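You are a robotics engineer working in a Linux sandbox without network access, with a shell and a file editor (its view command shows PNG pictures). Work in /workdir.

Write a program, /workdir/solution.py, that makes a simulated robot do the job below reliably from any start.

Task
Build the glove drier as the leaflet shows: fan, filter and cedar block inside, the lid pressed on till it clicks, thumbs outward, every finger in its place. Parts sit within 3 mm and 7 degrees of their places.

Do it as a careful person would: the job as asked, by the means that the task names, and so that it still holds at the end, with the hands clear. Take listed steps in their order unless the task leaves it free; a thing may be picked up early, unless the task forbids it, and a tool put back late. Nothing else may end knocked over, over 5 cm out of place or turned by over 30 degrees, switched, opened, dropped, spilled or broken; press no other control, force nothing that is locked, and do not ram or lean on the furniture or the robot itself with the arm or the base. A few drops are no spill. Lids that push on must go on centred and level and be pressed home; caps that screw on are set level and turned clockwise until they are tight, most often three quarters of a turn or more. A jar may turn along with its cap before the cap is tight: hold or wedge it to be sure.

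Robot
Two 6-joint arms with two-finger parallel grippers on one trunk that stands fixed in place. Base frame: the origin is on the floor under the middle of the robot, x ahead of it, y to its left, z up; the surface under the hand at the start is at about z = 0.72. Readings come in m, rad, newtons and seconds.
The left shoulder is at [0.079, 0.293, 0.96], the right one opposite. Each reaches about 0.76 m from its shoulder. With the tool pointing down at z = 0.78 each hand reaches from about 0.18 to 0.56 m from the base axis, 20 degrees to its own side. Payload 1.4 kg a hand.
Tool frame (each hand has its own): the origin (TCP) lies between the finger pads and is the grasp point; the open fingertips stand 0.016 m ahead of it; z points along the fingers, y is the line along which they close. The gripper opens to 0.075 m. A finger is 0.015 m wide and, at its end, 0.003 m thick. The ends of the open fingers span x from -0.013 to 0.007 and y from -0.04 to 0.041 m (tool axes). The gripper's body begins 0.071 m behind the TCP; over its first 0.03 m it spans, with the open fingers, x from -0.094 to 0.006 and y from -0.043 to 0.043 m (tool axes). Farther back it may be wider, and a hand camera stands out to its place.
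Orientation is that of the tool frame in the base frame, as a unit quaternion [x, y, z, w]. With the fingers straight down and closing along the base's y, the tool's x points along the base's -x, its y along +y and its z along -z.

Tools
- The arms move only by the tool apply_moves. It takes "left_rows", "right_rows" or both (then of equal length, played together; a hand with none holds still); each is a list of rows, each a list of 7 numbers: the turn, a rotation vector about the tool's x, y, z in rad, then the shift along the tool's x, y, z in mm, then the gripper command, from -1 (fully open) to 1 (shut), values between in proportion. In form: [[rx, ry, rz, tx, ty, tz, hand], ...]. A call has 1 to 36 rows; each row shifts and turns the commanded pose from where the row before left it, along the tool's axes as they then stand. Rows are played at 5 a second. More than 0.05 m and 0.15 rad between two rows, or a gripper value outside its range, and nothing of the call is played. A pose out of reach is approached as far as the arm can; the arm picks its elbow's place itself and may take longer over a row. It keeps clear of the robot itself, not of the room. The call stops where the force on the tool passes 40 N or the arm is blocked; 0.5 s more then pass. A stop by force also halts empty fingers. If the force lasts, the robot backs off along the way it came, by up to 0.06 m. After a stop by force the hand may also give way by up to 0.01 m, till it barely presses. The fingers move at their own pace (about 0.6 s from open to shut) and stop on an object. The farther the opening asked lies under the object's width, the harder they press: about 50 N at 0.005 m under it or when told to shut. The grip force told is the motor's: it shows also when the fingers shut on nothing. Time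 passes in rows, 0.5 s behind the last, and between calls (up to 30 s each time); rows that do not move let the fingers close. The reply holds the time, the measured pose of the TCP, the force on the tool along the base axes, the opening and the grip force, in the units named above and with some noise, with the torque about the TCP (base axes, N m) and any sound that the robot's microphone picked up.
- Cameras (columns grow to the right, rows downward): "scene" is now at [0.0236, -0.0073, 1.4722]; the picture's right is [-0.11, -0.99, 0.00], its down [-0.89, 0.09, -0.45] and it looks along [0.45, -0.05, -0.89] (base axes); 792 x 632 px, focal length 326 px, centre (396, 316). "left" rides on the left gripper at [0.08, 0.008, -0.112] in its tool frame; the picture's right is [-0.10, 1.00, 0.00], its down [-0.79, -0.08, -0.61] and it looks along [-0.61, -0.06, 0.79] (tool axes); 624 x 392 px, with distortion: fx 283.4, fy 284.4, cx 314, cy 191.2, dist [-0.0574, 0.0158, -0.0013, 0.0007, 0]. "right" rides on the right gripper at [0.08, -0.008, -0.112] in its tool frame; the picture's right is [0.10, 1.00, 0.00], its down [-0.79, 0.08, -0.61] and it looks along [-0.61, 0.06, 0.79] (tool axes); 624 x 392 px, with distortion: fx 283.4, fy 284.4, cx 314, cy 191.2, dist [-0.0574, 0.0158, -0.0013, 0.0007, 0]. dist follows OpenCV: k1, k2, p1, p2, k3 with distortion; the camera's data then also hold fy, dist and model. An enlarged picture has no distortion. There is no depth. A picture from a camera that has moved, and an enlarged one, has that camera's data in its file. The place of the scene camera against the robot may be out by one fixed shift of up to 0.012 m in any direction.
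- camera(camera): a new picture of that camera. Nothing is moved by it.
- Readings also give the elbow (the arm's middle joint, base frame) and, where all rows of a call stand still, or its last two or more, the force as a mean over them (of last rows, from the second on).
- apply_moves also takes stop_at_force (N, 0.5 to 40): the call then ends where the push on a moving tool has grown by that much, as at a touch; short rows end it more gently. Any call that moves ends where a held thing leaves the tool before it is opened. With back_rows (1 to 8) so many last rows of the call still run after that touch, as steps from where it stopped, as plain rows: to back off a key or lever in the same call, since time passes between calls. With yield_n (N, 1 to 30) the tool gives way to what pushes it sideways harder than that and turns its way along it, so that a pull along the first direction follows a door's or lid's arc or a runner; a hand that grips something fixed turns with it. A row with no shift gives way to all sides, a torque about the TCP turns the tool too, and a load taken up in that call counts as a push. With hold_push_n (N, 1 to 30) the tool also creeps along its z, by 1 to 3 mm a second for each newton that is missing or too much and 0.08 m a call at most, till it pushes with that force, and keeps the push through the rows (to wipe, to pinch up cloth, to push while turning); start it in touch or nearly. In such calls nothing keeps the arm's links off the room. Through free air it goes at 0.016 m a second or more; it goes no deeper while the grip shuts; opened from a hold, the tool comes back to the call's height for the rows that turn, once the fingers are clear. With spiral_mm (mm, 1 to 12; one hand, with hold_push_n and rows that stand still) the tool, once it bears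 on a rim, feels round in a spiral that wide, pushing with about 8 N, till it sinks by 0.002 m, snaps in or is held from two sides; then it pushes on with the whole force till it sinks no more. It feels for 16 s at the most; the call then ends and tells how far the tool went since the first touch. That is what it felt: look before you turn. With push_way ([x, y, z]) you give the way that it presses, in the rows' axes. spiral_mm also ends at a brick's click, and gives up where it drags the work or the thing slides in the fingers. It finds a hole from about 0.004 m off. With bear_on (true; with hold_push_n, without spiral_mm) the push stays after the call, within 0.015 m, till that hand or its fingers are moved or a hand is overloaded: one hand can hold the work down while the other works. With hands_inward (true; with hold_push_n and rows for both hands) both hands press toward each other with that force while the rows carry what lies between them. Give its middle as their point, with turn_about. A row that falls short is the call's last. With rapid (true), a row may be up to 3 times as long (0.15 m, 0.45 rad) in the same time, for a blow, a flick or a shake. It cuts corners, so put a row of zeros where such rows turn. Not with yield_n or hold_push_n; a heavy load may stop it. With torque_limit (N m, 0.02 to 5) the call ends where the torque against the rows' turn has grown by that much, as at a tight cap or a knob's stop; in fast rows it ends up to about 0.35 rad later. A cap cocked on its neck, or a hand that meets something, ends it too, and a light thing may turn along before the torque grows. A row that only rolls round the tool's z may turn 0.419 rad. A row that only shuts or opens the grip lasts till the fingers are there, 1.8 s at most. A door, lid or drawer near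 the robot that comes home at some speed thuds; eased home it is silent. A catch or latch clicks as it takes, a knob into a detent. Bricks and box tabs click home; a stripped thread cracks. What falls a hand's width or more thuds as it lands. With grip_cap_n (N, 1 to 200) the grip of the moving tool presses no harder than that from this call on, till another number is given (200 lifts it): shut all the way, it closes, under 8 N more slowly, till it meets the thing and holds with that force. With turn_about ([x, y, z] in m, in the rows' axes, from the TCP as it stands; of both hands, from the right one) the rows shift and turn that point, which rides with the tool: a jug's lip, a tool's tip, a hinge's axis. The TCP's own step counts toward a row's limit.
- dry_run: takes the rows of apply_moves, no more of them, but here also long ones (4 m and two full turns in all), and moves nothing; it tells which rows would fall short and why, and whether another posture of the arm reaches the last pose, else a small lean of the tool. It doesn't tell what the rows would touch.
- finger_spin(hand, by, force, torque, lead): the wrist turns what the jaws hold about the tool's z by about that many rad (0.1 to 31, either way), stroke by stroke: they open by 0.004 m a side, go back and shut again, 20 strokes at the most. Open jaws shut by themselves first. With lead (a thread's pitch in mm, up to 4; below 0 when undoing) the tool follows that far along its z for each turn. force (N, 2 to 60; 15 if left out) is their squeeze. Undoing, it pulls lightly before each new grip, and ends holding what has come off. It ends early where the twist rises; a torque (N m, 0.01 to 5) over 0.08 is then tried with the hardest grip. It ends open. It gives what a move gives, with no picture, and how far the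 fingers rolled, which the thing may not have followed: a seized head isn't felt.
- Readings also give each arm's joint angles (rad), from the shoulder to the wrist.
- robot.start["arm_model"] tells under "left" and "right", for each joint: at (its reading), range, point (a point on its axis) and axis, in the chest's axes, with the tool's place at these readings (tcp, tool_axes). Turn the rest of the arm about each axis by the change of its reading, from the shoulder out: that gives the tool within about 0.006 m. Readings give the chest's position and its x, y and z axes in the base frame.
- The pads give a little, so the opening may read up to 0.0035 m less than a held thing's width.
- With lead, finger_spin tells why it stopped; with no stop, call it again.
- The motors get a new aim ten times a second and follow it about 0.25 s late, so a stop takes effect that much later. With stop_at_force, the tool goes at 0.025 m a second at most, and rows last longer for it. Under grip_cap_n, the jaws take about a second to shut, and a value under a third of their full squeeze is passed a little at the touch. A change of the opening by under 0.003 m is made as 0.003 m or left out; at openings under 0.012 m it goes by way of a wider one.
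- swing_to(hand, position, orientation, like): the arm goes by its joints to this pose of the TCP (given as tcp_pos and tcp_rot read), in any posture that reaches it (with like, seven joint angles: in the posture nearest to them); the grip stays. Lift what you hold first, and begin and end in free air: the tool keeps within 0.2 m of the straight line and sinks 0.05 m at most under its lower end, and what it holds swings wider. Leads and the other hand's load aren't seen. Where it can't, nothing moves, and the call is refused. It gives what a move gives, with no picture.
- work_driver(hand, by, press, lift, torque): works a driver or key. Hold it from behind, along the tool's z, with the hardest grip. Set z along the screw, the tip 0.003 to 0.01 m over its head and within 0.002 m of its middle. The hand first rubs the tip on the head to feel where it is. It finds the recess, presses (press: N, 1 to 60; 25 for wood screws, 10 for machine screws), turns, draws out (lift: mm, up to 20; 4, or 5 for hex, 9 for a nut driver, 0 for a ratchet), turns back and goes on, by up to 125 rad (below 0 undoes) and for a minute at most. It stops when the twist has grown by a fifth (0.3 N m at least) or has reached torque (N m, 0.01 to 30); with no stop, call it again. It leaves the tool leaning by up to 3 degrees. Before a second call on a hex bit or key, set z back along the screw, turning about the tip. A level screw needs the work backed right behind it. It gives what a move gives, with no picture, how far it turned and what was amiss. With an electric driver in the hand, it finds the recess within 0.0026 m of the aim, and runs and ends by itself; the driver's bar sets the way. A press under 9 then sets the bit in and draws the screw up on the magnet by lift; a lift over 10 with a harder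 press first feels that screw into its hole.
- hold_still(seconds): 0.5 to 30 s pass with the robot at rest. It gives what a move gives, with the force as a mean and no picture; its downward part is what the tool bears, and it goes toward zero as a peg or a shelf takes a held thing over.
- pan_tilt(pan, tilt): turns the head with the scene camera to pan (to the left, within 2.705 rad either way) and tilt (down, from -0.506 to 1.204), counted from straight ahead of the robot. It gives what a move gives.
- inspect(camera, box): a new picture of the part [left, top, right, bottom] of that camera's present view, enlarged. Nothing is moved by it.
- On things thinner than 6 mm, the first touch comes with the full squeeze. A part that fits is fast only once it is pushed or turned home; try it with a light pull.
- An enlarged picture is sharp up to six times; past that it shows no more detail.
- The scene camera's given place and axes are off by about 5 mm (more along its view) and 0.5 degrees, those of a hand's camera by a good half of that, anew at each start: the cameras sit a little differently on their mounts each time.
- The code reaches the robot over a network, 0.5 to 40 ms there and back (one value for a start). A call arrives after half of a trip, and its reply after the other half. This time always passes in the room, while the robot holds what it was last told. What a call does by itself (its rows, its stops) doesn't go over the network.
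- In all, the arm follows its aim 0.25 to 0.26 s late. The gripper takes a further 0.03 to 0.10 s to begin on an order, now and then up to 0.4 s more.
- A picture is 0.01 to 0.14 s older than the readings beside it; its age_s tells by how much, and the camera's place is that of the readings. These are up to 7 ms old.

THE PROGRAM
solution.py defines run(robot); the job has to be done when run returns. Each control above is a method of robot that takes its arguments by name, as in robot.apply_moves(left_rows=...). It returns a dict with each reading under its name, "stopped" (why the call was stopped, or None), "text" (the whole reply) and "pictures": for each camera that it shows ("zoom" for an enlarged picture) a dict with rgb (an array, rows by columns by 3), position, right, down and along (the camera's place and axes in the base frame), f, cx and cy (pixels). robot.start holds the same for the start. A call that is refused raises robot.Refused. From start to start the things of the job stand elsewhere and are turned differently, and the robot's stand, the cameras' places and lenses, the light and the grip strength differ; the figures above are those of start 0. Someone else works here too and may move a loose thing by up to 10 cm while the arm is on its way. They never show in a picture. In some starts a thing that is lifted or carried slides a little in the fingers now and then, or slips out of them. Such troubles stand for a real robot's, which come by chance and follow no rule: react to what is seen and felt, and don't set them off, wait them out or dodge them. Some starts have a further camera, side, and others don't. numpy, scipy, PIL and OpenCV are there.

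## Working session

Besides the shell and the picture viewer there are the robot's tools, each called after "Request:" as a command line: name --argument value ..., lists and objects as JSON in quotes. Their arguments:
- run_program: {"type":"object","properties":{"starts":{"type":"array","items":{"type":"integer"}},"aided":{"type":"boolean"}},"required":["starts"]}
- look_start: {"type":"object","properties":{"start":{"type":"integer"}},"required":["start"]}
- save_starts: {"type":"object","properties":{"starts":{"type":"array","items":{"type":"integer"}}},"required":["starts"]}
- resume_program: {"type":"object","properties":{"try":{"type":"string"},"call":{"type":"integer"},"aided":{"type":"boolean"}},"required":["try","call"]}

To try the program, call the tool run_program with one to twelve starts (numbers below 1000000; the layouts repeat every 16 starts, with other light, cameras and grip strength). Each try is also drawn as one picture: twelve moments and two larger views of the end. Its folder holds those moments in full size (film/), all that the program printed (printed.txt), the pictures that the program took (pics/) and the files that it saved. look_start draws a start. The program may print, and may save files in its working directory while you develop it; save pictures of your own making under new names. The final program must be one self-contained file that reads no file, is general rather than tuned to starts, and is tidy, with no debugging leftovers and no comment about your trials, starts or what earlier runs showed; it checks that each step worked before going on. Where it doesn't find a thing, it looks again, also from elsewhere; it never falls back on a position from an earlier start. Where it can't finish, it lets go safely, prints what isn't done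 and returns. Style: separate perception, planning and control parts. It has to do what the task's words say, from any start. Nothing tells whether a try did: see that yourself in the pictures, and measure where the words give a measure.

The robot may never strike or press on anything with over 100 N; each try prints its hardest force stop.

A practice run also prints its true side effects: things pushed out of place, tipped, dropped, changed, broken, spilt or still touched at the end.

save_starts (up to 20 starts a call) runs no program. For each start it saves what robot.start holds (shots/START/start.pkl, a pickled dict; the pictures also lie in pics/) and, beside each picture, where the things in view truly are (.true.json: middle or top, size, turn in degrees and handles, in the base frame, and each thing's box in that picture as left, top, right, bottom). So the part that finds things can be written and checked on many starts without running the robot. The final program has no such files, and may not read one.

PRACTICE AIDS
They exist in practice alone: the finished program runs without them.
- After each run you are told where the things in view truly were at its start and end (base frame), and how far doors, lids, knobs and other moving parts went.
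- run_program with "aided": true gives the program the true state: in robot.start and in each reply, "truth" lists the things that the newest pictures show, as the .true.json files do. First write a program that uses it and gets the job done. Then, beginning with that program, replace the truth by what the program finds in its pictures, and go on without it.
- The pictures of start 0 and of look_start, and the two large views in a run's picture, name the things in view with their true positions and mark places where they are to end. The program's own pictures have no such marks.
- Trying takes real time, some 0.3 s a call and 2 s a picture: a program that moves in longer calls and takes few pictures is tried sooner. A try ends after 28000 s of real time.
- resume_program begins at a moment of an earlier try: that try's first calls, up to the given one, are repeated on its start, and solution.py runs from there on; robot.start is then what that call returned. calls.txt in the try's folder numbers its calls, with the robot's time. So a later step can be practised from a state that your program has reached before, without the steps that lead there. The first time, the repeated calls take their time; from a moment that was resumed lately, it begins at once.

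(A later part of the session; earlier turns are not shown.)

```bash
cd /workdir; cat src/h1_workplace.py src/h3_job.py
```

```text
# ======================================================================================
# The job: keeping track of things
# ======================================================================================

class Workplace:
    """The robot's arms and head with what they know of the table, where parts of the given kinds are to be found."""

    def __init__(self, robot, kinds):
        self.kinds, self.world, self.head = kinds, World(), Head(robot)
        self.arms = [Arm(robot, name) for name in SIDES]
        self.overview, self.complete, self.looks, self.spots, self.chances = None, None, [], None, None

    def obstacles(self, arm):
        others = [body for other in self.arms if other is not arm for body in other.hand() + other.limbs]
        return Obstacles(self.world.in_the_way(but=arm.held) + others)

    def travel(self, arm, q):
        """Take one arm to a posture, with the other out of its way."""
        for other in self.arms:
            if other is not arm:
                self.park(other)
        arm.travel(q, self.obstacles(arm))

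    def park(self, arm):
        if not arm.parked:
            arm.travel(arm.rest, self.obstacles(arm))

    def missing(self):
        kinds = list(self.kinds)
        for part in self.world.parts:
            kinds.remove(part.kind)
        return kinds

    def forget_load(self, arm):
        """Open a hand whose part has to be looked for anew."""
        self.world.parts.remove(arm.held)
        self.search_anew([arm.held])
        arm.held = None
        arm.set_grip(min(arm.width + 15 * MM, OPEN))

    def _new_overview(self, view):
        return Survey(self.world, view, [body for arm in self.arms for body in arm.hand() + arm.limbs], None, self.complete)

    def get_ready(self):
        """Clear the view, find the mat and the parts, and get to know the arms."""
        for arm in self.arms:
            arm.follow(timed(arm, [arm.q, arm.rest]))
        self._first_overview()
        self.overview.find(self.missing())
        self.overview.outline_clutter()
        for arm in self.arms:
            self._calibrate(arm)
        self.search_anew()
        self._clear_doubts()
        self.overview.outline_clutter()

    def _first_overview(self):
        """Turn the head one way after another till it makes out the mat, the base and the lid."""
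        for pan, tilt in Head.POSES:
            self.head.turn(pan, tilt)
            view, self.world.parts, self.world.clutter = self.head.mosaic(), [], []
            try:
                locate_mat(self.world, view)
            except Trouble as trouble:
                note(trouble)
                continue
            self.overview = self._new_overview(view)
            self.overview.outline_clutter()
            self.overview.find([BASE, LID])
            if len(self.world.parts) == 2:
                return
        raise Trouble("the drier's base and lid can't be found")

    def _calibrate(self, arm):
        """Learn where the camera sits on the gripper, and how the arm differs from its readings."""
        postures = [arm.model.readings(pose(rot(-Y * lean) @ rot(Z * yaw * arm.side) @ DOWNWARD,
                                            carry(self.world.mat.T, (x, y * arm.side, z))))
                    for x, y, z, yaw, lean in [(-.1, .08, .17, -.3, .1), (-.04, .1, .19, -.5, .6),
                                               (-.09, .28, .15, 1., .1), (-.08, .2, .15, -1.3, .15)]]
        for k, q in enumerate(q for q in postures if joint_room(q) > .03):
            self.travel(arm, q)
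            if k == 0:
                views = [(arm.picture(), arm.width)]
                arm.set_grip(25 * MM)
                views.append((arm.picture(carry(arm.tool.T, box(.02, .03, (-.04, .02)))), arm.width))
                locate_eye(arm, views)
                arm.set_grip(OPEN)
            look(self.world, arm)

    def survey(self, holders, open_seats):
        """Look over the table again; gives the parts that aren't where they were, which are forgotten.

        The `holders` are the filled seats whose parts carry others, the base's first.
        """
        for arm in self.arms:
            self.park(arm)
        base, earlier, self.overview = holders[0].part, self.overview, self._new_overview(self.head.mosaic())
        if LID in self.missing():   # it may hide much of the rest
            self.find_missing(open_seats)
        self.overview.relocate(base, holders)
        gone = [part for part in self.world.parts if part is not base and not self.overview.confirms(part, earlier)]
        gone = [part for part in self.world.parts if any(part.hangs_from(other) for other in gone)]
        self.world.parts = [part for part in self.world.parts if part not in gone]
        if gone:
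            self.search_anew(gone)
        return gone

    def search_anew(self, lost=()):
        """Forget where missing parts have been looked for; they are likeliest near where the `lost` ones were last."""
        self.spots = self.world.table_spots()
        self.chances = 1 + sum((5 * np.exp(-(norm((self.spots - part.middle)[:, :2]) / .11) ** 2) for part in lost),
                               np.zeros(len(self.spots)))

    def find_missing(self, open_seats):
        known = list(self.world.parts)
        self._find(self.overview, open_seats, least=.2)
        for part in self.world.parts:
            part.doubtful |= part not in known
        self._clear_doubts(open_seats)
        if not self.missing():
            self.complete, self.overview.stands = self.overview, [part.copy() for part in self.world.parts]

    def _find(self, survey, open_seats, **options):
        for seat in open_seats:
            if seat.kind in self.missing() and not any(norm(part.T[:3, 3] - seat.T[:3, 3]) < .015 for part in self.world.parts):
                survey.find_in(seat)
        survey.find(self.missing(), **options)

    def _look_closer(self, spot, open_seats, suspects):
        """Look for what is missing about a spot, through a hand's camera and from a new side; gives that survey.

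        The `suspects` are doubtful parts there, which are forgotten unless they are found again.
        """
        earlier = [self.overview] + [survey for there, survey in self.looks if norm(there - spot) < .04]
        arm, q = plan_view(self.world, self.arms, spot, np.array([survey.eye for survey in earlier]), *suspects[:1])
        self.travel(arm, q)
        look(self.world, arm)
        view = arm.picture(np.vstack([spot + box(.06, .06, .025)] + [part.middle + box(*[part.shape.reach] * 3) for part in suspects]))
        view.frame = arm.eye.copy()
        self.world.parts = [part for part in self.world.parts if part not in suspects]
        survey = Survey(self.world, view, arm.hand(), earlier[-1])
        self.looks.append((spot, survey))
        self._find(survey, open_seats, hints=suspects)
        return survey

    def _likeliest_spot(self):
        """Where to look next for what is missing, if anywhere: the more often a spot was seen, the less it promises."""
        promise = self.overview.promise(self.spots, self.missing()) * self.chances
        nearness = np.exp(-(norm(self.spots[:, None] - self.spots) / .04) ** 2)
        return self.spots[(nearness @ promise * promise ** .5).argmax()] if promise.max() > 1.7 else None

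    def _clear_doubts(self, open_seats=()):
        """Look closer at doubtful parts, and then, while any is missing, at the likeliest places first."""
        checked, self.looks = [], []
        while True:
            doubtful = [part for part in self.world.parts if part.doubtful
                        and sum(norm(part.middle - spot) < .03 for spot in checked) < 2]
            spot = doubtful[0].middle if doubtful else self._likeliest_spot() if self.missing() else None
            if spot is None:
                return
            checked.append(spot)
            suspects = [part for part in doubtful if part.kind.hue == doubtful[0].kind.hue and norm(part.middle - spot) < .09]
            distance = norm((self.spots - spot)[:, :2])
            seen = distance < .035
            try:
                seen |= self._look_closer(spot, open_seats, suspects).sees(self.spots) & (distance < .07)
            except Trouble as trouble:
                note(f"no closer look: {trouble}")
            self.chances[seen & (not doubtful)] *= .08
            if sum(norm(spot - other) < .03 for other in checked) > 1:
                for part in set(self.world.parts) - set(suspects):
                    part.doubtful &= part.merit < .4 or part in shifted(suspects, [part])
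# ======================================================================================
# The job: the leaflet, step by step
# ======================================================================================

class Builder:
    MOST_SETBACKS, MOST_GOES = 8, 20

    def __init__(self, robot):
        self.foundation, self.steps = leaflet_steps()
        self.place = Workplace(robot, [seat.kind for seat in [self.foundation] + self.steps])
        self.world, self.arms = self.place.world, self.place.arms
        self.errands = 6

    def left_to_do(self):
        return [seat for seat in self.steps if seat.part is None]

    def open_seats(self):
        return [seat for seat in self.left_to_do() if seat.holder.part]

    def loose_parts(self):
        return [part for part in self.world.parts if not part.hangs_from(self.foundation.part)]

    def build(self):
        self.place.get_ready()
        self.foundation.part = self.world.all_of(BASE)[0]
        self.carry_on()

    def carry_on(self):
        goes, setbacks = [], []
        while True:
            self.take_stock()
            if not self.left_to_do():
                return
            seat = self.left_to_do()[0]
            if setbacks.count(seat) >= self.MOST_SETBACKS or goes.count(seat) >= self.MOST_GOES:
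                raise Trouble(f"the {seat.name} couldn't be fitted")
            goes.append(seat)
            try:
                self.work_on(seat)
            except Trouble as trouble:
                note(f"{seat.name}: {trouble}")
                setbacks.append(seat)
                self.free_hands()

    def take_stock(self):
        """Check that everything, fitted or loose, is still where it was, and find again what isn't."""
        holders = [seat for seat in dict.fromkeys(step.holder for step in self.steps) if seat.part]
        gone = self.place.survey(holders, self.open_seats())
        for part in gone:
            note(f"the {part.name} isn't where it was")
        for seat in self.steps:
            if seat.part in gone:
                seat.part = None
        self.place.find_missing(self.open_seats())

    def choose(self, seat):
        """The loose part that is best moved next on the way to filling a seat, and the leg that moves it."""
        errand = self.errands > 0 and self.fetch_early()
        self.errands = self.errands - 1 if errand else 0
        if errand:
            return errand
        parts = [part for part in self.loose_parts() if part.kind is seat.kind]
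        if not parts:
            self.place.search_anew()
            raise Trouble("it can't be found")
        parts.sort(key=lambda part: -part.middle[1] - seat.guides(part))
        cost, chosen, leg = np.inf, None, None
        for grasps, part in itertools.product((seat.kind.grasps, seat.kind.all_grasps), parts):
            if cost > (REGRASP_TOLL + 3 if grasps is seat.kind.grasps else 3 * REGRASP_TOLL):
                its_cost, its_leg = Planner(self.world, part, self.arms, grasps).transfer(seat)
                if its_cost < cost:
                    cost, chosen, leg = its_cost, part, its_leg
        return (chosen, leg) if leg else self.make_room(parts[:1]) or self.rescue(parts)

    def aside(self, part, shun):
        """A leg that takes a part to a handier place on the mat, away from the parts to `shun`."""
        seat = next(seat for seat in self.left_to_do() if seat.kind is part.kind)
        return Planner(self.world, part, self.arms, part.kind.all_grasps).transfer(seat, shun)[1]

    def hardship(self, part, ghosts=()):
        """The cost of the easiest way to take a part up."""
        start = Planner(self.world, part, self.arms, part.kind.all_grasps, ghosts=ghosts).start()
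        return start.best.min() if start.best_visit() else np.inf

    def fetch_early(self):
        """A part that will be hard to get at once the drier has grown before it, and a leg that fetches it now."""
        ghosts = [Frame(seat.T, None, seat.kind.shape) for seat in self.left_to_do()]
        base = self.foundation.part
        for part in self.loose_parts():
            if part.middle[0] > base.middle[0] and not any(seat.kind is part.kind for seat in self.steps[:4]):
                later = self.hardship(part, ghosts)
                leg = later > 4.5 and self.hardship(part) + 2 < later and self.aside(part, [base])
                if leg:
                    return part, leg
        return None

    def make_room(self, blocked):
        """A part that stands in the way of the last of the `blocked` ones, and a leg that takes it aside, if any."""
        part = blocked[-1]
        movable = [other for other in self.loose_parts() if other not in blocked and not other.kind.large
                   and norm(other.middle - part.middle) < .19 + other.shape.reach]
        visit = Planner(self.world, part, self.arms, part.kind.all_grasps, movable).start().best_visit()
        if not visit or not visit.blockers or len(blocked) > 3:
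            return None
        for other in visit.blockers:
            leg = self.aside(other, blocked)
            if leg:
                return other, leg
        return self.make_room(blocked + visit.blockers[:1])

    def rescue(self, parts):
        """One of the parts that none of their own grasps will move, and a leg that gets it onto the open mat anyhow."""
        for part in parts:
            visit = plan_pinch(self.world, part, self.arms)
            if visit:
                return part, (visit, None, None)
        raise Trouble(f"no hand can get at the {parts[0].name}")

    def work_on(self, seat):
        """Take a part to a seat, or to a place from which it can be taken there."""
        part, (visit, stop, next_visit) = self.choose(seat)
        arm = visit.arm
        attempted = part.T @ visit.symmetry @ visit.grasp.T @ visit.skew
        try:
            take_hold(self.place, part, visit)
            if visit.grasp.rough:
                lift(self.place, arm)
                abandon(self.place, arm)
                return arm.back_away()
            if seat.guides(part) and (seat.presses < len(part.kind.forces) or part.kind is LID):
                visit.symmetry = seat.symmetry_of(part)
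                return Fitting(self.place, visit, seat).finish()
            lift(self.place, arm)
            see_load(self.place, arm)
            placing = self.approach(next_visit, seat if stop is None else None, stop)
            attempted = placing.tool_at(0)
            placing.finish()
        except Trouble:
            arm.failures.append(attempted)
            raise

    def approach(self, visit, seat, stop):
        """Bring the held part over its seat or its stop; where it slides in the fingers, plan anew."""
        arm, part = visit.arm, visit.arm.held
        for _ in range(4):
            if strayed(part, visit.grasp):
                stop, visit = Planner(self.world, part, [arm], [arm.grasp()]).release(seat)
            if stop is None:
                placing = (Slotting if part.kind is FILTER else Fitting)(self.place, visit, seat)
            else:
                placing = Placing(self.place, visit, stop)
            placing.approach()
            if not strayed(part, visit.grasp):
                return placing
        raise Trouble(f"the {part.name} keeps sliding in the fingers")

    def free_hands(self):
        """After trouble: set down what is still held, in a rougher way each time that fails, and back away."""
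        for arm in self.arms:
            for set_down in (self.set_down, abandon, abandon, Workplace.forget_load):
                try:
                    if arm.held:
                        arm.set_grip(0, arm.held.kind.squeeze)
                        (set_down if arm.width > 3 * MM else Workplace.forget_load)(self.place, arm)
                    arm.back_away()
                    break
                except Trouble as trouble:
                    note(f"freeing the {arm.name} hand: {trouble}")

    def set_down(self, place, arm):
        """Leave the held part in a seat that it is well into, or else stand it on the mat."""
        part = arm.held
        seats = [seat for seat in self.open_seats() if seat.kind is part.kind]
        if any(seat.misfit(part)[0] < 6 * MM and seat.misfit(part)[1] < .6 * part.kind.sinks for seat in seats):
            return let_go(Visit(arm, None, arm.grasp(), OPEN, 0))
        lift(place, arm)
        see_load(place, arm)
        stop, visit = Planner(self.world, part, [arm], [arm.grasp()]).release()
        self.approach(visit, None, stop).finish()


def run(robot):
    builder = Builder(robot)
    try:
        builder.build()
    except (Trouble, robot.Refused) as trouble:
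        note(f"giving up: {trouble}")
        builder.free_hands()
    left = builder.left_to_do()
    note("not done: " + ", ".join(seat.name for seat in left) if left else "the glove drier is built")
```

```bash
cd /workdir; cat src/e3_looks.py src/e1_world.py
```

```text
# ======================================================================================
# Perception: looking through a hand's camera
# ======================================================================================

def locate_eye(arm, views):
    """Find where the camera sits on the gripper, from views of the fingers with their openings."""
    sights = []
    for view, width in views:
        fingers = [Frame(shift(0, side * width / 2, 0), arm.tool, shape) for side, shape in zip((1, -1), FINGERS)]
        sights.append((view, fingers, fingers + [arm.body]))
    prior = Prior(arm.eye, 3 * MM, .004, arm.tool.T[:3, :3])
    search(sights, prior, grid((7 * MM, .7 * MM), (7 * MM, .7 * MM), (6 * MM, 1.5 * MM), 0, 0, 0), 1.5)
    fit(sights, [prior], (5, 3, 2, 1.5))


def in_hand_prior(arm, loose=1.):
    """The held part can slide along the pads and turn between them more easily than it can do anything else."""
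    place, angle = np.array([1.5 * loose, min(.7 * loose, 1), 1.5 * loose]), np.array([min(loose, 2), 2.5 * loose, min(loose, 2)])
    return Prior(arm.held, place * MM, angle * DEG, arm.tool.T[:3, :3], inv(arm.held.local)[:3, 3])


def seated_prior(seat):
    """The base may slide, and what is built on it may rock a little in its seat."""
    if seat.holder is None:
        return Prior(seat.part, (MM, MM, .1 * MM), (.02 * DEG, .02 * DEG, .4 * DEG))
    prior = Prior(seat.part, .4 * MM, (.1 if seat.kind.large else 1) * DEG, pivot=np.zeros(3))
    prior.mean = seat.local @ prior.handle
    return prior


def drier_priors(seat):
    """For the part in a seat and those under it."""
    return [seated_prior(seat)] + (drier_priors(seat.holder) if seat.holder else [])


def refind_load(arm, sights, others):
    """Search for the held part in the fingers, where it may have slid, unless it is about where it was."""
    part, best, chosen, usual = arm.held, 0, None, None
    sights, before = [(view, [part], scene) for view, _, scene in sights], part.local
    for reach, swing in ((0, 0), (12 * MM, 12 * DEG), (24 * MM, 48 * DEG)):
        part.local = before
        prior = in_hand_prior(arm, max(reach / (2 * MM), 1))
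        if reach:
            search(sights[::2], prior, grid((reach, 1.5 * MM), 0, (reach, 1.5 * MM), 0, (swing, 3 * DEG), 0), 2.5)
        fit(sights, [prior], (6, 4, 2.5, 1.5), 120)
        part.keep_spin(before)
        found, sought = support(sights)
        usual = usual or max(sought, 1)
        merit = found / max(sought, .8 * usual) - (.05 + 4 * reach if reach else 0)
        pinched = part.shape.distance(carry(inv(part.local), box(3 * MM, 0, (-5 * MM, 12 * MM)))).min() < 3 * MM
        if chosen is None or merit > best and pinched and others.gaps(carry(arm.tool.T, arm.load())[None], 0., 0.)[0] > -3 * MM:
            best, chosen = merit, part.local if reach else before
        if best > (.7 if reach else .85):
            break
    part.local = chosen


def look(world, arm, focus=None, priors=(), head=None):
    """Fit the tool's pose, and the frames of the priors, to new pictures, and teach the arm's calibration.

    The points of `focus` are also seen enlarged, by the hand's camera and by the `head`. Gives, for
    each body, the share of its edges that were found and their number.
    """
    free, wide = [prior.frame for prior in priors], arm.picture()
    scene = world.bodies() + arm.hand()
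    traced = [world.mat] + [part for part in world.parts if not part.doubtful or part in free]
    sights, priors = [(wide, traced, scene)], list(priors)
    if focus is not None:
        sights.append((arm.picture(focus), traced, scene))
    if head:
        sights.append((head.picture(focus), traced, scene + arm.limbs))
        priors.append(Prior(sights[-1][0].frame, .8 * MM, .02 * DEG))
    if arm.held in free:
        refind_load(arm, sights, Obstacles(world.in_the_way(but=arm.held)))
        priors[free.index(arm.held)].mean = arm.held.local @ priors[free.index(arm.held)].handle
    spins = {part: part.local for part in free if part in world.parts}
    tool = Prior.from_covariance(arm.tool, arm.model.covariance())
    doubt = tool.sigma[3:].max() + tool.sigma[:3].max() / .25
    if doubt > .02:
        reach, eye = min(2.5 * doubt, .16), Prior(arm.tool, .01, doubt, arm.eye.T[:3, :3], arm.eye.local[:3, 3])
        search([(wide, [body for body in traced if body is not arm.held], scene)], eye,
               grid(0, 0, 0, (reach, .012), (reach, .012), (reach * .7, .03)), 3.)
        fit(sights[:1], [tool], (6, 6, 5), 100)
    fit(sights[:1], [tool, *priors], (5, 3), 100)
    covariance = fit(sights, [tool, *priors], (5, 3, 2, 1.3), 160)
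    for part, before in spins.items():
        part.keep_spin(before)
    found = np.array([Outline(*sight, 160).agreement(1.3 * np.sqrt(sight[0].f / wide.f)) for sight in sights[:2]])
    counts = found[..., 1].sum(0)
    shares = found.prod(-1).sum(0) / np.maximum(counts, 1)
    if shares @ counts > .5 * counts.sum():
        arm.model.learn(arm.tool.T, covariance[:6, :6])
    arm.tool.T = arm.model.pose(arm.q)
    return dict(zip(traced, zip(shares, counts)))
# ======================================================================================
# Perception: what is known of the table
# ======================================================================================

def corners_of(*bodies):
    return np.vstack([carry(body.T, body.shape.corners) for body in bodies])


class World:
    """Everything on and round the table, in the robot's base frame."""

    def __init__(self):
        self.mat = Frame(shift(.45, 0, .729), None, mat_shape(), "mat")
        self.table = Frame(None, self.mat, block((-272, 600), 596, (-40, -9), WOOD), "table")
        self.plate = Frame(None, None, PLATE, "the robot's plate")
        self.walls = [Frame(None, self.mat, block((-700, 700), (side * 598, side * 700), (-9, 900), GREY), "wall")
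                      for side in (1, -1)]
        self.trunk = Frame(None, None, TRUNK, "the robot's trunk")
        self.clutter, self.parts = [], []

    def bodies(self):
        """What is known well enough to be drawn."""
        return [self.mat, self.table, self.plate] + self.walls + self.parts

    def in_the_way(self, but=None):
        return [body for body in self.bodies() + self.clutter + [self.trunk] if body is not but]

    def all_of(self, kind):
        return [part for part in self.parts if part.kind is kind]

    def ground(self, points):
        """The height of the mat or the table under points."""
        local = carry(inv(self.mat.T), points)[..., :2]
        on_mat = ((local > self.mat.shape.low[:2]) & (local < self.mat.shape.high[:2])).all(-1)
        return self.mat.T[2, 3] - np.where(on_mat, 0, MAT_THICKNESS)

    def floors(self, kind, point):
        """The heights at which a part may rest about a point: on the table, the mat, the base's floor or the lid."""
        floors = np.unique(self.ground(point + box(7 * MM, 7 * MM, 0)))
        for large, top in () if kind.large else ((BASE, 8 * MM), (LID, 4 * MM)):
            for support in self.all_of(large):
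                if (np.abs(carry(inv(support.T), point)[:2]) < support.shape.high[:2] - 4 * MM).all():
                    floors = np.maximum(floors[-1:], support.T[2, 3] + top)
        return floors

    def put_down(self, part, eye, floor=None):
        """Slide a part along the line of sight from `eye` till it rests on a floor, or else on what is nearest under it."""
        way, height = (part.middle - eye) / (part.middle - eye)[2], part.middle[2]
        part.T = moved(part.T, way * ((floor or self.mat.T[2, 3]) - corners_of(part)[:, 2].min()))
        if floor is None:
            corners, rises = corners_of(part), np.arange(0, .2, 1.5 * MM)
            part.T = moved(part.T, way * (self.ground(corners - way * MAT_THICKNESS / 2) - corners[:, 2]).max())
            line = part.middle + np.outer(rises, way)
            near = [other for other in self.parts
                    if other is not part and norm(line - other.middle).min() < other.shape.reach + part.shape.reach]
            if near:
                free = Obstacles(near).gaps(part.skin() + (line - part.middle)[:, None], -1.5 * MM, MM) > 0
                landings = np.flatnonzero(free & ~np.r_[False, free[:-1]])
                part.T = moved(part.T, way * rises[min(landings, key=lambda k: abs(line[k, 2] - height), default=0)])

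    def let_tip(self, part):
        """Turn a part about its middle as its weight would, where it lies over the mat's edge."""
        middle = part.middle
        skin = carry(part.T, part.shape.skin(2 * MM)) - middle

        def height(R):
            points = skin @ R.T
            return (self.ground(points + middle) - points[:, 2]).max()

        best = np.eye(3)
        for step in np.array([12, 8, 8, 4, 4, 4, 2, 2, 1]) * DEG:
            turns = [rot(rot(Z * bearing) @ X * step) @ best for bearing in np.arange(0, 360, 22.5) * DEG]
            best = min([best] + turns, key=lambda R: round(height(R) / (.1 * MM)))
        part.T = pose(best @ part.T[:3, :3], np.r_[middle[:2], height(best)] + best @ (part.T[:3, 3] - middle))

    def lies_flat(self, part):
        height = np.abs(corners_of(part)[:, 2].min() - self.floors(part.kind, part.middle)).min()
        return part.kind.off_rest(part.T[2, :3]) < 1.5 * DEG and height < 1.5 * MM

    def _gaps(self, part, points):
        """How far the points are from the mat, the table and the parts other than this one."""
        near = [body for body in [self.mat, self.table] + self.parts
                if body is not part and norm(body.middle - part.middle) < body.shape.reach + part.shape.reach]
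        return np.min([body.shape.distance(carry(inv(body.T), points)) for body in near], 0)

    def has_room(self, part):
        """Whether the place of a part isn't taken by something else."""
        return (self._gaps(part, (part.skin() + part.middle) / 2) < 0).mean() < .35

    def can_stay(self, part):
        """Whether a part would stay as it is posed: clear of the others, with its weight over what it touches."""
        skin = part.skin()
        gaps, sunk = self._gaps(part, skin), self.ground(skin[:, None] + box(2.5 * MM, 2.5 * MM, 0)).min(1) - skin[:, 2]
        if (gaps < -3 * MM).mean() > .03 or sunk.max() > 4 * MM:
            return False
        gaps = np.min([gaps] + [body.shape.distance(carry(inv(body.T), skin)) for body in self.clutter], 0)
        feet = skin[gaps < 2.5 * MM, :2].astype(np.float32)
        return len(feet) > 2 and cv2.pointPolygonTest(cv2.convexHull(feet), tuple(part.middle[:2]), True) > -3 * MM

    def loose_prior(self, part, place=3 * MM, angle=4 * DEG):
        if self.lies_flat(part):
            return Prior(part, (place, place, .3 * MM), (.3 * DEG, .3 * DEG, angle))
        return Prior(part, (place, place, 1.5 * MM), angle)

    def table_spots(self):
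        """Points a little above the table, or above the drier where that stands, all over where parts may be."""
        spots = carry(self.mat.T, grid((.24, .03), (.57, .03), 0, 0, 0, 0)[:, :3] + (-.02, 0, 0))
        spots[:, 2] = [self.floors(THUMB, spot)[-1] + 10 * MM for spot in spots]
        return spots[Obstacles(self.clutter + [self.trunk]).gaps(spots[:, None], 0., .01) > 0]

    def in_work_area(self, point):
        x, y, _ = carry(inv(self.mat.T), point)
        return -.31 < x < .24 and abs(y) < .6


class Head:
    """The scene camera."""

    POSES = [(0., 1.05), (0., 1.15), (.1, .98), (-.1, 1.1)]

    def __init__(self, robot):
        self.robot, self.frame, self.whole = robot, None, None

    def turn(self, pan, tilt):
        self.robot.pan_tilt(pan=pan, tilt=tilt)
        picture = self.robot.camera(camera="scene")["pictures"]["scene"]
        self.frame = Frame(View.mount(picture))
        self.whole = View.of(picture, self.frame)

    def _enlarged(self, box):
        return View.of(self.robot.inspect(camera="scene", box=[int(v) for v in box])["pictures"]["zoom"], self.frame)

    def picture(self, points):
        """An enlarged picture that holds the points, with a frame of its own."""
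        view = self._enlarged(self.whole.box_round(points, 8, 6))
        view.frame = self.frame.copy()
        return view

    def mosaic(self, zoom=3):
        """Enlarged pictures of all that the arms can reach, joined into one view."""
        pixels = self.whole.project(box((.12, .92), .66, (.72, .72)))
        tile, low, high = self.whole.size // zoom, pixels.min(0), pixels.max(0)
        counts = np.minimum(np.ceil((high - low) / tile), zoom).astype(int)
        first = np.clip((low + high - counts * tile) // 2, 0, self.whole.size - counts * tile)
        views = [self._enlarged([*(first + tile * at), *(first + tile * at + tile)]) for at in np.ndindex(*counts)]
        offsets = [np.round(views[0].centre - view.centre).astype(int) for view in views]
        image = np.zeros((*(offsets[-1] + views[-1].size)[::-1], 3), np.uint8)
        for (left, top), view in zip(offsets, views):
            image[top:top + view.size[1], left:left + view.size[0]] = view.image
        return View(image, views[0].f, views[0].centre, self.frame)


def locate_mat(world, view):
    """Find the mat by its green felt, and correct the scene camera's place by it and by the robot's plate."""
    small = view.shrunk(3)
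    red, green, blue = cv2.split(cv2.GaussianBlur(small.image.astype(np.float32), (0, 0), 1))
    felt = (1.76 * green > red + blue + 2) & (green > np.maximum(red, blue))
    felt = cv2.morphologyEx(felt.astype(np.uint8), cv2.MORPH_OPEN, np.ones((5, 5)))
    _, labels, stats, _ = cv2.connectedComponentsWithStats(felt)
    areas = np.r_[0, stats[1:, cv2.CC_STAT_AREA]]
    points = small.at_height(np.argwhere(areas[labels] > .25 * areas.max())[:, ::-1], world.mat.T[2, 3])[:, :2]
    if len(points) < 500:
        raise Trouble("the mat isn't in view")
    (_, right), (far, left) = np.percentile(points, (3, 97), axis=0)
    world.mat.T = shift(far - 96 * MM, (right + left) / 2, world.mat.T[2, 3])
    mat, camera = Prior(world.mat, (.02, .04, 0), (0, 0, 2 * DEG)), Prior(view.frame, 8 * MM, .5 * DEG)
    on_mat = [(small, [world.mat], world.bodies())]
    search(on_mat, mat, grid((.024, .002), (.06, .002), 0, 0, 0, (.03, .005)), 1.5)
    fit(on_mat, [mat, camera], (4, 3, 2))
    against_table = corners_of(world.table)[:, 0].min() < corners_of(world.plate)[:, 0].max() + 20 * MM
    traced = [world.mat] + [world.plate] * int(against_table)
    fit([(small, traced, world.bodies())], [mat, camera], (9, 9, 5, 3), 500)
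    fit([(view, traced, world.bodies())], [mat, camera], (5, 3, 2, 1.3), 500)
    if Outline(view, [world.mat], world.bodies()).agreement()[0][0] < .5:
        raise Trouble("the mat's edges aren't where its felt is")
```

```bash
cd /workdir; cat src/e2_survey.py
```

```text
# ======================================================================================
# Perception: finding parts by their colours and silhouettes
# ======================================================================================

PLAIN = ("white", "black")


def hue_masks(view, world):
    """For each hue of the job, the pixels that show it, after a white balance on the mat and the table."""
    pixels = np.stack(np.meshgrid(*[np.linspace(2, n - 3, 40) for n in view.size]), -1)
    _, expected, which = cast_rays(view.frame.T[:3, 3], view.rays(pixels).reshape(-1, 3), world.bodies())
    ratios = (expected / (view.colours(pixels).reshape(-1, 3) + 1))[(which == 0) | (which == 1)]
    gain = np.median(ratios, 0) if len(ratios) > 20 else np.ones(3)
    on_mat = cv2.dilate(view.paint(np.zeros(view.size[::-1], np.uint8), world.mat.shape, world.mat.T), np.ones((7, 7))) > 0
    hue, sat, value = cv2.split(cv2.cvtColor((view.image * gain).astype(np.float32), cv2.COLOR_RGB2HSV))

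    def band(low, high, least_sat, least_value=22):
        return ((hue - low) % 360 < high - low) & (sat > least_sat) & (value > least_value)

    rules = {"rust": band(-10, 26, .47, 30) | band(26, 38, .7, 170), "yellow": band(39, 64, .6, 45) | band(34, 39, .8, 35),
             "teal": band(162, 193, .35) | band(140, 162, .52, 40) | band(110, 162, .25) & ~on_mat,
             "blue": band(193, 232, .35, 30), "purple": band(240, 320, .3),
             "ground": band(85, 155, .17, 38) & (sat < .45) | band(26, 58, .3, 70) | band(26, 58, .25, 130),
             "white": (value > 85) & (sat < .3), "black": (value <= 85) & (sat < .3) | (value < 32)}
    masks, taken = {}, np.zeros(hue.shape, bool)
    for name, rule in rules.items():
        masks[name], taken = rule & ~taken, rule | taken
    return masks


def opened(mask, size):
    kernel = cv2.getStructuringElement(cv2.MORPH_ELLIPSE, (size, size))
    return cv2.morphologyEx(mask.astype(np.uint8), cv2.MORPH_OPEN, kernel)


def look_alikes(part, hue):
    """The part, or its dark spots, as far as their pixels may pass for a hue."""
    if hue == "black" and part.kind.hue == "white":
        return [Frame(part.T, None, shape) for shape in part.kind.dark_spots]
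    return [part] if hue in (*PLAIN, part.kind.hue) else []


def shifted(before, now):
    """Those of the bodies at two times that have no match at the other."""
    def unmatched(bodies, others):
        return [body for body in bodies if not any(other.shape is body.shape and norm(other.middle - body.middle) < 3 * MM
                                                   and other.T[:3, 2] @ body.T[:3, 2] > .99 for other in others)]

    return unmatched(before, now) + unmatched(now, before)


def attitudes(kind, ups):
    """The ways in which a part of this kind can lie with one of these directions of its own pointing upward."""
    for up in ups:
        order = len(kind.symmetries) if up[2] == 1 else 1
        for yaw in np.arange(0, 2 * np.pi / order - 1e-6, (5 if kind.large else 15) * DEG):
            yield rot(Z * yaw) @ aligning(up, Z)


def tumbles(kind):
    """Directions in a part's axes, spread over all that may point upward once it has fallen."""
    ups = np.array([up for up in itertools.product((-1, 0, 1), repeat=3) if any(up)], float)
    if len(kind.symmetries) > 1:
        ups = ups[(ups[:, 1] == 0) & (ups[:, 0] >= 0) if kind.round else ups @ (2, 1, 0) >= 0]
    return unit(ups[ups[:, 2] > 0] * (.3, .15, 1) if kind.large else ups)


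def distinct(kind, guesses, count, apart):
    """The best few of the guesses (score, attitude, middle) that differ in attitude by at least an angle."""
    def differ(A, B):
        return max(np.trace(A @ S[:3, :3] @ B.T) for S in kind.symmetries) < 1 + 2 * np.cos(apart)

    chosen = []
    for guess in sorted(guesses, key=lambda guess: -guess[0]):
        if len(chosen) < count and guess[0] > 0 and all(differ(guess[1], other[1]) for other in chosen):
            chosen.append(guess)
    return chosen


def best_first(parts):
    return sorted(parts, key=lambda part: -part.merit)


def best_merit(parts):
    return max([part.merit for part in parts], default=0)


class Survey:
    """The parts that one view shows.

    `hands` are the robot's own bodies, which may hide them. A `witness` is another survey of the
    same state of things, whose picture helps to tell how a part lies. An `earlier` survey by the
    same camera, from a time when no part was missing, tells where something has changed.
    """

    PIXEL = 1.6 * MM

    def __init__(self, world, view, hands, witness=None, earlier=None):
        self.world, self.view, self.eye = world, view, view.frame.T[:3, 3]
        self.hands, self.witness = [body.copy() for body in hands], witness
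        self.small = view.shrunk(max(round(view.f * self.PIXEL / (self.eye[2] - .72) / 1.15), 1))
        self.hues = hue_masks(self.small, world)
        self.beyond = cv2.dilate(1 - self._cover([world.table], 1).astype(np.uint8), np.ones((7, 7))) > 0
        self.behind = self.beyond | self._cover(world.clutter, 3)
        self.hidden = self._cover([world.plate], 5) | self._cover(hands, 11)
        self.change, self.stood = (self._change_since(earlier), earlier.stands) if earlier else (None, [])
        self.stands, self._maps = [], {}

    def _change_since(self, earlier):
        """For each pixel, by how much its colour has changed, below 0 if to a darker one; not a number where hidden."""
        change = cv2.GaussianBlur(self.small.image.astype(np.float32) - earlier.small.image, (0, 0), .7)
        change = np.copysign(np.abs(change).max(2), change.sum(2))
        return np.where(self.hidden | earlier.hidden, np.nan, change)

    def _cover(self, bodies, grow):
        mask = np.zeros(self.small.image.shape[:2], np.uint8)
        for body in bodies:
            self.small.paint(mask, body.shape, body.T)
        return cv2.dilate(mask, np.ones((grow, grow))) > 0

    def outline_clutter(self):
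        """Wall off the big things behind the mat, strip by strip: the leaflet leans back, those beside it are low."""
        world, other = self.world, ~self.hues["ground"] & ~self._cover([self.world.plate] + self.world.parts, 5)
        _, labels, stats, _ = cv2.connectedComponentsWithStats(1 - opened(other, 9))
        other = (labels == 0) | (stats[labels, cv2.CC_STAT_AREA] < 400)
        cores, pieces = opened(other & ~self.beyond & ~self.hidden, 45), cv2.connectedComponents(opened(other, 17))[1]
        big = cv2.dilate(cores, np.ones((31, 31))) & np.isin(pieces, pieces[(cores > 0) & (pieces > 0)])
        big = (cv2.dilate(big, np.ones((5, 5))) & other > 0) & ~self.hidden
        points = self.small.at_height(np.argwhere(big)[:, ::-1], world.mat.T[2, 3] - MAT_THICKNESS)
        x, y, _ = carry(inv(world.mat.T), points).T / MM
        solids = []
        for left in range(-600, 600, 30):
            front = np.min(x[(y > left - 3) & (y < left + 33) & (np.abs(y) < 580) & (x > 115)], initial=330) - 3
            top = (front + 130, 270) if abs(left + 15) < 320 else (front - 8, 62)
            solids.append(Solid(np.r_[box((front, 600), (left, left + 30), (-9, -9)),
                                      box((top[0], 600), (left, left + 30), (top[1], top[1]))], WHITE, traced=False))
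        world.clutter = [Frame(None, world.mat, Shape(solids), "things at the back")]
        self.behind = self.beyond | self._cover(world.clutter, 3)

    def sees(self, points):
        """Which of the points are in the picture, with nothing known before them."""
        distance, _, _ = cast_rays(self.eye, unit(points - self.eye), self.world.bodies() + self.hands)
        return self.view.shows(self.view.project(points), 12) & (distance > norm(points - self.eye))

    def _evidence(self, hue, ignoring=None):
        """A map: 1 where the hue is unaccounted for, -1 where the ground shows, about 0 where nothing can be told."""
        others, plain = [part for part in self.world.parts if part is not ignoring], hue in PLAIN
        key = hue, self.behind.sum(), np.array([part.T for part in others]).tobytes()
        if key not in self._maps:
            evidence = np.where(self.behind & ~self._cover(others, 3) | self.hues["ground"], -1, -.15)
            sign = np.where(self.behind, 0 if plain else .4, 1)
            sign[self._cover([body for part in others for body in look_alikes(part, hue)], 5)] = 0
            if self.change is not None:
                told = ((sign < 1) | self._cover(others, 3)) & np.isfinite(self.change)
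                novelty = np.select([self.change > 20, self.change < -20], [1, .5 if hue == "white" else 1], -.15)   # or a shadow
                sign = np.where(told & ~self._cover(shifted(self.stood, others), 5), novelty, sign)
            self._maps = {key: np.where(self.hidden, 0, np.where(self.hues[hue], sign, evidence)).astype(np.float32)}
        return self._maps[key]

    def _slide(self, kind, R, centre, evidence, reach):
        """The best place for a silhouette within `reach` pixels of `centre`, as a guess: (score, attitude, middle)."""
        T = pose(R, centre - R @ kind.shape.centre)
        pixels = self.small.project(carry(T, kind.shape.corners))
        low, high = np.floor(pixels.min(0)).astype(int), np.ceil(pixels.max(0)).astype(int) + 1
        if (high - low).max() > 600:
            return -np.inf, R, centre
        stamp = np.zeros((high - low)[::-1], np.float32)
        View(stamp, self.small.f, self.small.centre - low, self.view.frame).paint(stamp, kind.shape, T)
        window = cv2.warpAffine(evidence, np.c_[np.eye(2), reach - low], tuple(high - low + 2 * reach), flags=cv2.INTER_NEAREST)
        _, best, _, at = cv2.minMaxLoc(cv2.matchTemplate(window, stamp, cv2.TM_CCORR))
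        return best, R, self.small.at_height(self.small.project(centre) + at - reach, centre[2])

    def _tilted(self, kind, guess, evidence):
        """A guess with its attitude improved by small turns."""
        for step in np.array([10, 10, 10, 5]) * DEG:
            turned = [self._slide(kind, rot(axis * step) @ guess[1], guess[2], evidence, 5) for axis in (X, -X, Y, -Y, Z, -Z)]
            guess = max([guess] + turned, key=lambda g: g[0])
        return guess

    def sights(self, part):
        """The part in this picture and in those of the witnesses, each with a camera frame of its own."""
        near = [body for body in self.world.bodies() if norm(body.middle - part.middle) < body.shape.reach + .15]
        view = self.view.cropped(corners_of(part), 36)
        view.frame = view.frame.copy()
        return [(view, [part], near + self.hands)] + (self.witness.sights(part) if self.witness else [])

    def _fill(self, part):
        """How well the colours within and round the part's silhouette bear it out, and how much of it is in view."""
        evidence = self._evidence(part.kind.hue, part)
        inside = self.small.paint(np.zeros(evidence.shape, np.uint8), part.shape, part.T)
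        core = np.argwhere(cv2.erode(inside, np.ones((3, 3))))
        if not len(core):
            return 0., 0.
        ring = cv2.dilate(inside, np.ones((9, 9))) > cv2.dilate(inside, np.ones((5, 5)))
        spill, core = (evidence[ring] == 1).sum() / len(core), core[::len(core) // 400 + 1]
        near = [body for body in self.world.parts if body is not part and norm(body.middle - part.middle) < .25]
        shown = (cast_rays(self.eye, self.small.rays(core[:, ::-1]), [part] + near)[2] < 1) & ~self.hidden[tuple(core.T)]
        values = evidence[tuple(core.T)]
        hits, untold, misses = [(shown & test).mean() for test in (values > 0, values == 0, values == -1)]
        worth, weight = self.witness._fill(part) if self.witness and untold > .1 else (0, 0)
        fill = (hits + untold * (.7 + weight * (worth - .7))) / max(hits + untold + 2 * (misses + spill), .25 * shown.mean(), .01)
        return fill, shown.mean() * self.view.shows(self.view.project(corners_of(part))).mean()

    def rate(self, part, sights=None):
        """How well the part explains the pictures and how much of it is seen, both from 0 to 1."""
        shares, counts = np.array([Outline(*sight, 150).agreement(1.4)[0] for sight in sights or self.sights(part)]).T
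        fill, seen = self._fill(part)
        return shares @ counts / max(counts.sum(), 1) * fill, seen

    def _try(self, kind, T, floor=None, eye=None):
        """A part whose pose is fitted to the edges, starting from T, level on a floor or else freely.

        With the `eye` whose picture suggested that pose, what it can't tell is sought in the other pictures.
        """
        part, free = Part(kind, T), floor is None
        height = 3 * MM if self.witness and free else .1 * MM
        self.world.put_down(part, self.eye if eye is None else eye, floor)
        sights = self.sights(part)
        cameras = [Prior(view.frame, 1.2 * MM, 0) for view, _, _ in sights[1:]]
        if eye is not None:
            search(sights, Prior(part, .01, .3, aligning(Z, part.middle - eye)),
                   grid(0, 0, (.02, .002), (.42, .07), (.42, .07), 0), 2.5)
        for spreads in ((6, 4, 2.5) if self.witness else (4, 2.5), (2, 1.3)):
            if eye is None:
                self.world.put_down(part, self.eye, floor)
            before = part.local
            fit(sights, [Prior(part, (5 * MM, 5 * MM, height), np.array([free, free, 1]) * 8 * DEG)] + cameras, spreads, 120)
            part.keep_spin(before)
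        rating, seen = self.rate(part, sights)
        upright = part.T[2, 2] > .7
        plain = rating > .6 and upright and not free and len(self.world.floors(kind, part.middle)) == 1
        part.doubtful, part.floor = seen < .5 or not (plain or self.witness and rating > .68), floor
        part.merit = rating * min(.65 + seen, 4 * seen, 1) * self.world.in_work_area(part.middle) * self.world.has_room(part)
        part.merit *= 1 - .08 * free - .06 * (not upright) - .1 * (part.T[2, 2] < -.7) - .25 * (not self.world.can_stay(part))
        return part

    def _tipped(self, part):
        """The pose that a part takes if it tips over the mat's edge."""
        part = Part(part.kind, part.T)
        for _ in range(2):
            self.world.let_tip(part)
            self.world.put_down(part, self.eye)
        return part.T

    def _explain(self, kind, blob):
        """Poses for a part of this kind on a blob of pixels: level ones first, and the wilder ones while none is good."""
        evidence, low, high = self._evidence(kind.hue), blob.min(0), blob.max(0)
        ways = self.small.rays(blob[::len(blob) // 60 + 1])
        distances = np.minimum(cast_rays(self.eye, ways, [self.world.mat, self.world.table] + self.world.parts)[0], 2)
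        backdrop = max(np.median(self.eye[2] + distances * ways[:, 2]), self.world.mat.T[2, 3])
        centre = self.small.at_height((low + high) / 2, backdrop + .02)
        size = self.small.f * kind.shape.reach / norm(centre - self.eye)
        if len(blob) < size ** 2 * (.3 if kind.large else .04) or ways[:, 2].mean() > -.3 or not self.world.in_work_area(centre):
            return []
        reach = int(max((high - low).max() / 2 - size / 2, size * .7))

        def guesses(ups):
            return sorted((self._slide(kind, R, centre, evidence, reach) for R in attitudes(kind, ups)), key=lambda g: -g[0])

        def posed(guess):
            return pose(guess[1], guess[2] - guess[1] @ kind.shape.centre)

        level = guesses(kind.ups)
        level = [guess for guess in level if guess[0] > max(.7 * level[0][0], 0)]
        level = level[:4] + [guess for guess in level[4:] if guess[1][2, 2] > .9][:1]
        tried = [self._try(kind, posed(guess), floor) for guess in level for floor in self.world.floors(kind, guess[2])]
        if len(blob) < .12 * size ** 2:
            return tried
        if best_merit(tried) < .88 and not kind.large:
            astride = [part for part in best_first(tried) if np.ptp(self.world.ground(corners_of(part)))]
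            tried += [self._try(kind, self._tipped(part)) for part in astride[:4]]
        if best_merit(tried) < .75 and kind is not BASE:
            rough = distinct(kind, level + guesses(tumbles(kind)), 12, 30 * DEG)
            tilted = distinct(kind, [self._tilted(kind, guess, evidence) for guess in rough], 6, 15 * DEG)
            tried += [self._try(kind, posed(guess)) for guess in tilted + level[:2]]
        if best_merit(tried) < .7 and self.witness:
            tried += [self._try(kind, part.T, eye=self.eye) for part in best_first(tried)[:5]]
        if 0 < best_merit(tried) < .88 and not kind.large:
            part = best_first(tried)[0]
            poses = [part.turned_over(axis) for axis in ((X, Y, Z) if len(kind.symmetries) == 1 else (X,))]
            tried += [self._try(kind, T, part.floor) for T in poses if T[2, 2] > -.9]
        return tried

    def _follow_up(self, hint, eye):
        """Poses about one that was suggested from another eye, and about its rivals."""
        tried = []
        for part in [hint] + hint.rivals:
            if best_merit(tried) < .75:
                tried += [self._try(part.kind, part.T, part.floor), self._try(part.kind, part.T, eye=eye)]
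        return tried

    def _wrong_way_round(self, part):
        """Whether the fan shows its flat face where its dark, open one should be, or the other way round."""
        if part.kind is not FAN:
            return False
        view, _, scene = max(self.sights(part), key=lambda sight: abs(unit(sight[0].frame.T[:3, 3] - part.middle) @ part.T[:3, 2]))
        eye = view.frame.T[:3, 3]
        shows_top = (eye - part.middle) @ part.T[:3, 2] > 0
        rings = carry(part.T, np.array([lathe([(radius, 24 * shows_top)], sides=48) for radius in (25, 19, 15)]) * MM)
        distances = cast_rays(eye, unit(rings - eye).reshape(-1, 3), scene + [part])[0].reshape(3, -1)
        rim, *inside = view.colours(view.project(rings)).sum(-1)[:, (distances > norm(rings - eye) - 2 * MM).all(0)]
        return len(rim) > 12 and (np.median(np.min(inside, 0) / (rim + 1)) < .6) != shows_top

    def _settle_on(self, tried):
        """The best of the poses tried for a part, with its rivals."""
        part, *others = best_first(tried)
        guesses = distinct(part.kind, [(other.merit, other.T[:3, :3], other) for other in tried], 6, 15 * DEG)
        part.rivals = [other for _, _, other in guesses[1:]]
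        if not self.witness and part.merit < .88:
            part.doubtful |= any(other.merit > part.merit - .12 and abs(other.T[2, 2] - part.T[2, 2]) > .3 for other in others)
        # Both ends of the filter and of the cedar block look alike; the top is the end that a toppling thing falls to.
        if part.kind in (FILTER, CEDAR) and (part.T[2, 2] < -.7 or 0 < part.T[2, 2] < .7) or self._wrong_way_round(part):
            part.T = part.turned_over(X)
        return part

    def find(self, wanted, hints=(), least=.33):
        """Add parts of the wanted kinds to the world, one for each time that a kind is listed, best matches first.

        The `hints` are parts as the witness has suggested them.
        """
        wanted, known = list(wanted), {}
        for hue in ("rust", "yellow", "teal", "purple", "blue", *PLAIN):
            while any(kind.hue == hue for kind in wanted):
                signs = self._evidence(hue) > .45
                joined = cv2.dilate(opened(signs, 3 if hue in PLAIN else 2), np.ones((5, 5)))
                count, labels = cv2.connectedComponents(joined)
                blobs = [cv2.findNonZero(((labels == k) & signs).astype(np.uint8))[:, 0] for k in range(1, count)]
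                groups = [[]]
                for kind in dict.fromkeys(kind for kind in wanted if kind.hue == hue):
                    leads = [((kind, blob.tobytes()), self._explain, kind, blob) for blob in blobs]
                    leads += [(hint, self._follow_up, hint, self.witness.eye) for hint in hints if hint.kind is kind]
                    for key, method, *arguments in leads:
                        if key not in known:
                            known[key] = method(*arguments)
                        groups.append(known[key])
                tried = max(groups, key=best_merit)
                if best_merit(tried) < least * (1.3 if hue in PLAIN else 1):
                    break
                part = self._settle_on(tried)
                self.world.parts.append(part)
                wanted.remove(part.kind)
                known = {key: tried for key, tried in known.items()
                         if all(norm(other.middle - part.middle) > 2 * part.shape.reach for other in tried)}

    def promise(self, points, kinds):
        """For points on the table, how likely it is that a part of these kinds is there without having been found."""
        unexplained = np.max([opened(self._evidence(kind.hue) > .45, 3) for kind in kinds], 0).astype(np.float32)
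        nearby = cv2.remap(cv2.blur(unexplained, (17, 17)), self.small.project(points)[None].astype(np.float32), None, 0)[0]
        covered = Obstacles(self.world.parts).gaps(points[:, None], 0., .01) < 0
        return np.where(covered, 0, 1 + 20 * ~self.sees(points) + 300 * nearby)

    def confirms(self, part, earlier):
        """Whether a part is where it is thought to be, for all that this and an earlier view by the same camera show."""
        if self._wrong_way_round(part):
            return False
        inside = self._cover([part], 3) & ~self.hidden & ~earlier.hidden
        change = np.abs(self.small.image[inside].astype(int) - earlier.small.image[inside]).max(1, initial=0)
        if (change > 30).sum() <= .02 * len(change) and not part.doubtful:
            return True
        rating, seen = self.rate(part)
        return rating > .35 or seen < .3

    def find_in(self, seat):
        """Add the part that sits in a seat, or on its mouth, to the world, if there is one."""
        tried = []
        for gap in np.array([0, .5, 1]) * seat.kind.sinks:
            part = Part(seat.kind, moved(seat.T, gap * Z))
            fit(self.sights(part), [Prior(part, 1.5 * MM, 3 * DEG)], (6, 4, 2, 1.3), 120)
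            part.keep_spin(seat.T)
            if self._wrong_way_round(part):
                part.T = part.turned_over(X)
            rating, seen = self.rate(part)
            part.merit, part.doubtful = rating * (seen > .3) * (1 if gap else 1.1), rating < .6
            tried.append(part)
        self.world.parts += [part for part in best_first(tried)[:1] if part.merit > .5]

    def relocate(self, base, holders):
        """Find the drier again, with all that is built into it, if it has been shifted."""
        built, before, found = [part for part in self.world.parts if part.hangs_from(base)], base.T, []
        coarse, fine = [(view, built, self.world.bodies() + self.hands) for view in (self.small, self.view)]
        for reach in (0, .02, .12):
            base.T = before
            prior = Prior(base, (.05, .05, 0), (0, 0, .3))
            if reach:
                search([coarse], prior, grid((reach, .004), (reach, .004), 0, 0, 0, (.1 + 3 * reach, .03)))
                fit([coarse], [prior], (4, 3))
            fit([fine], [prior], (3, 2, 1.3), 120)
            shares, counts = np.array(Outline(*fine, 120).agreement()).T
            found.append((shares @ counts / max(counts.sum(), 1) - reach / 2, base.T))
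            if shares @ counts > .55 * counts.sum():
                break
        share, base.T = max(found, key=lambda pair: pair[0])
        if share < .25:
            base.T = before
            raise Trouble("the drier can't be made out")
        fit([fine], [seated_prior(seat) for seat in holders], (4, 2.5, 1.3), 120)
```

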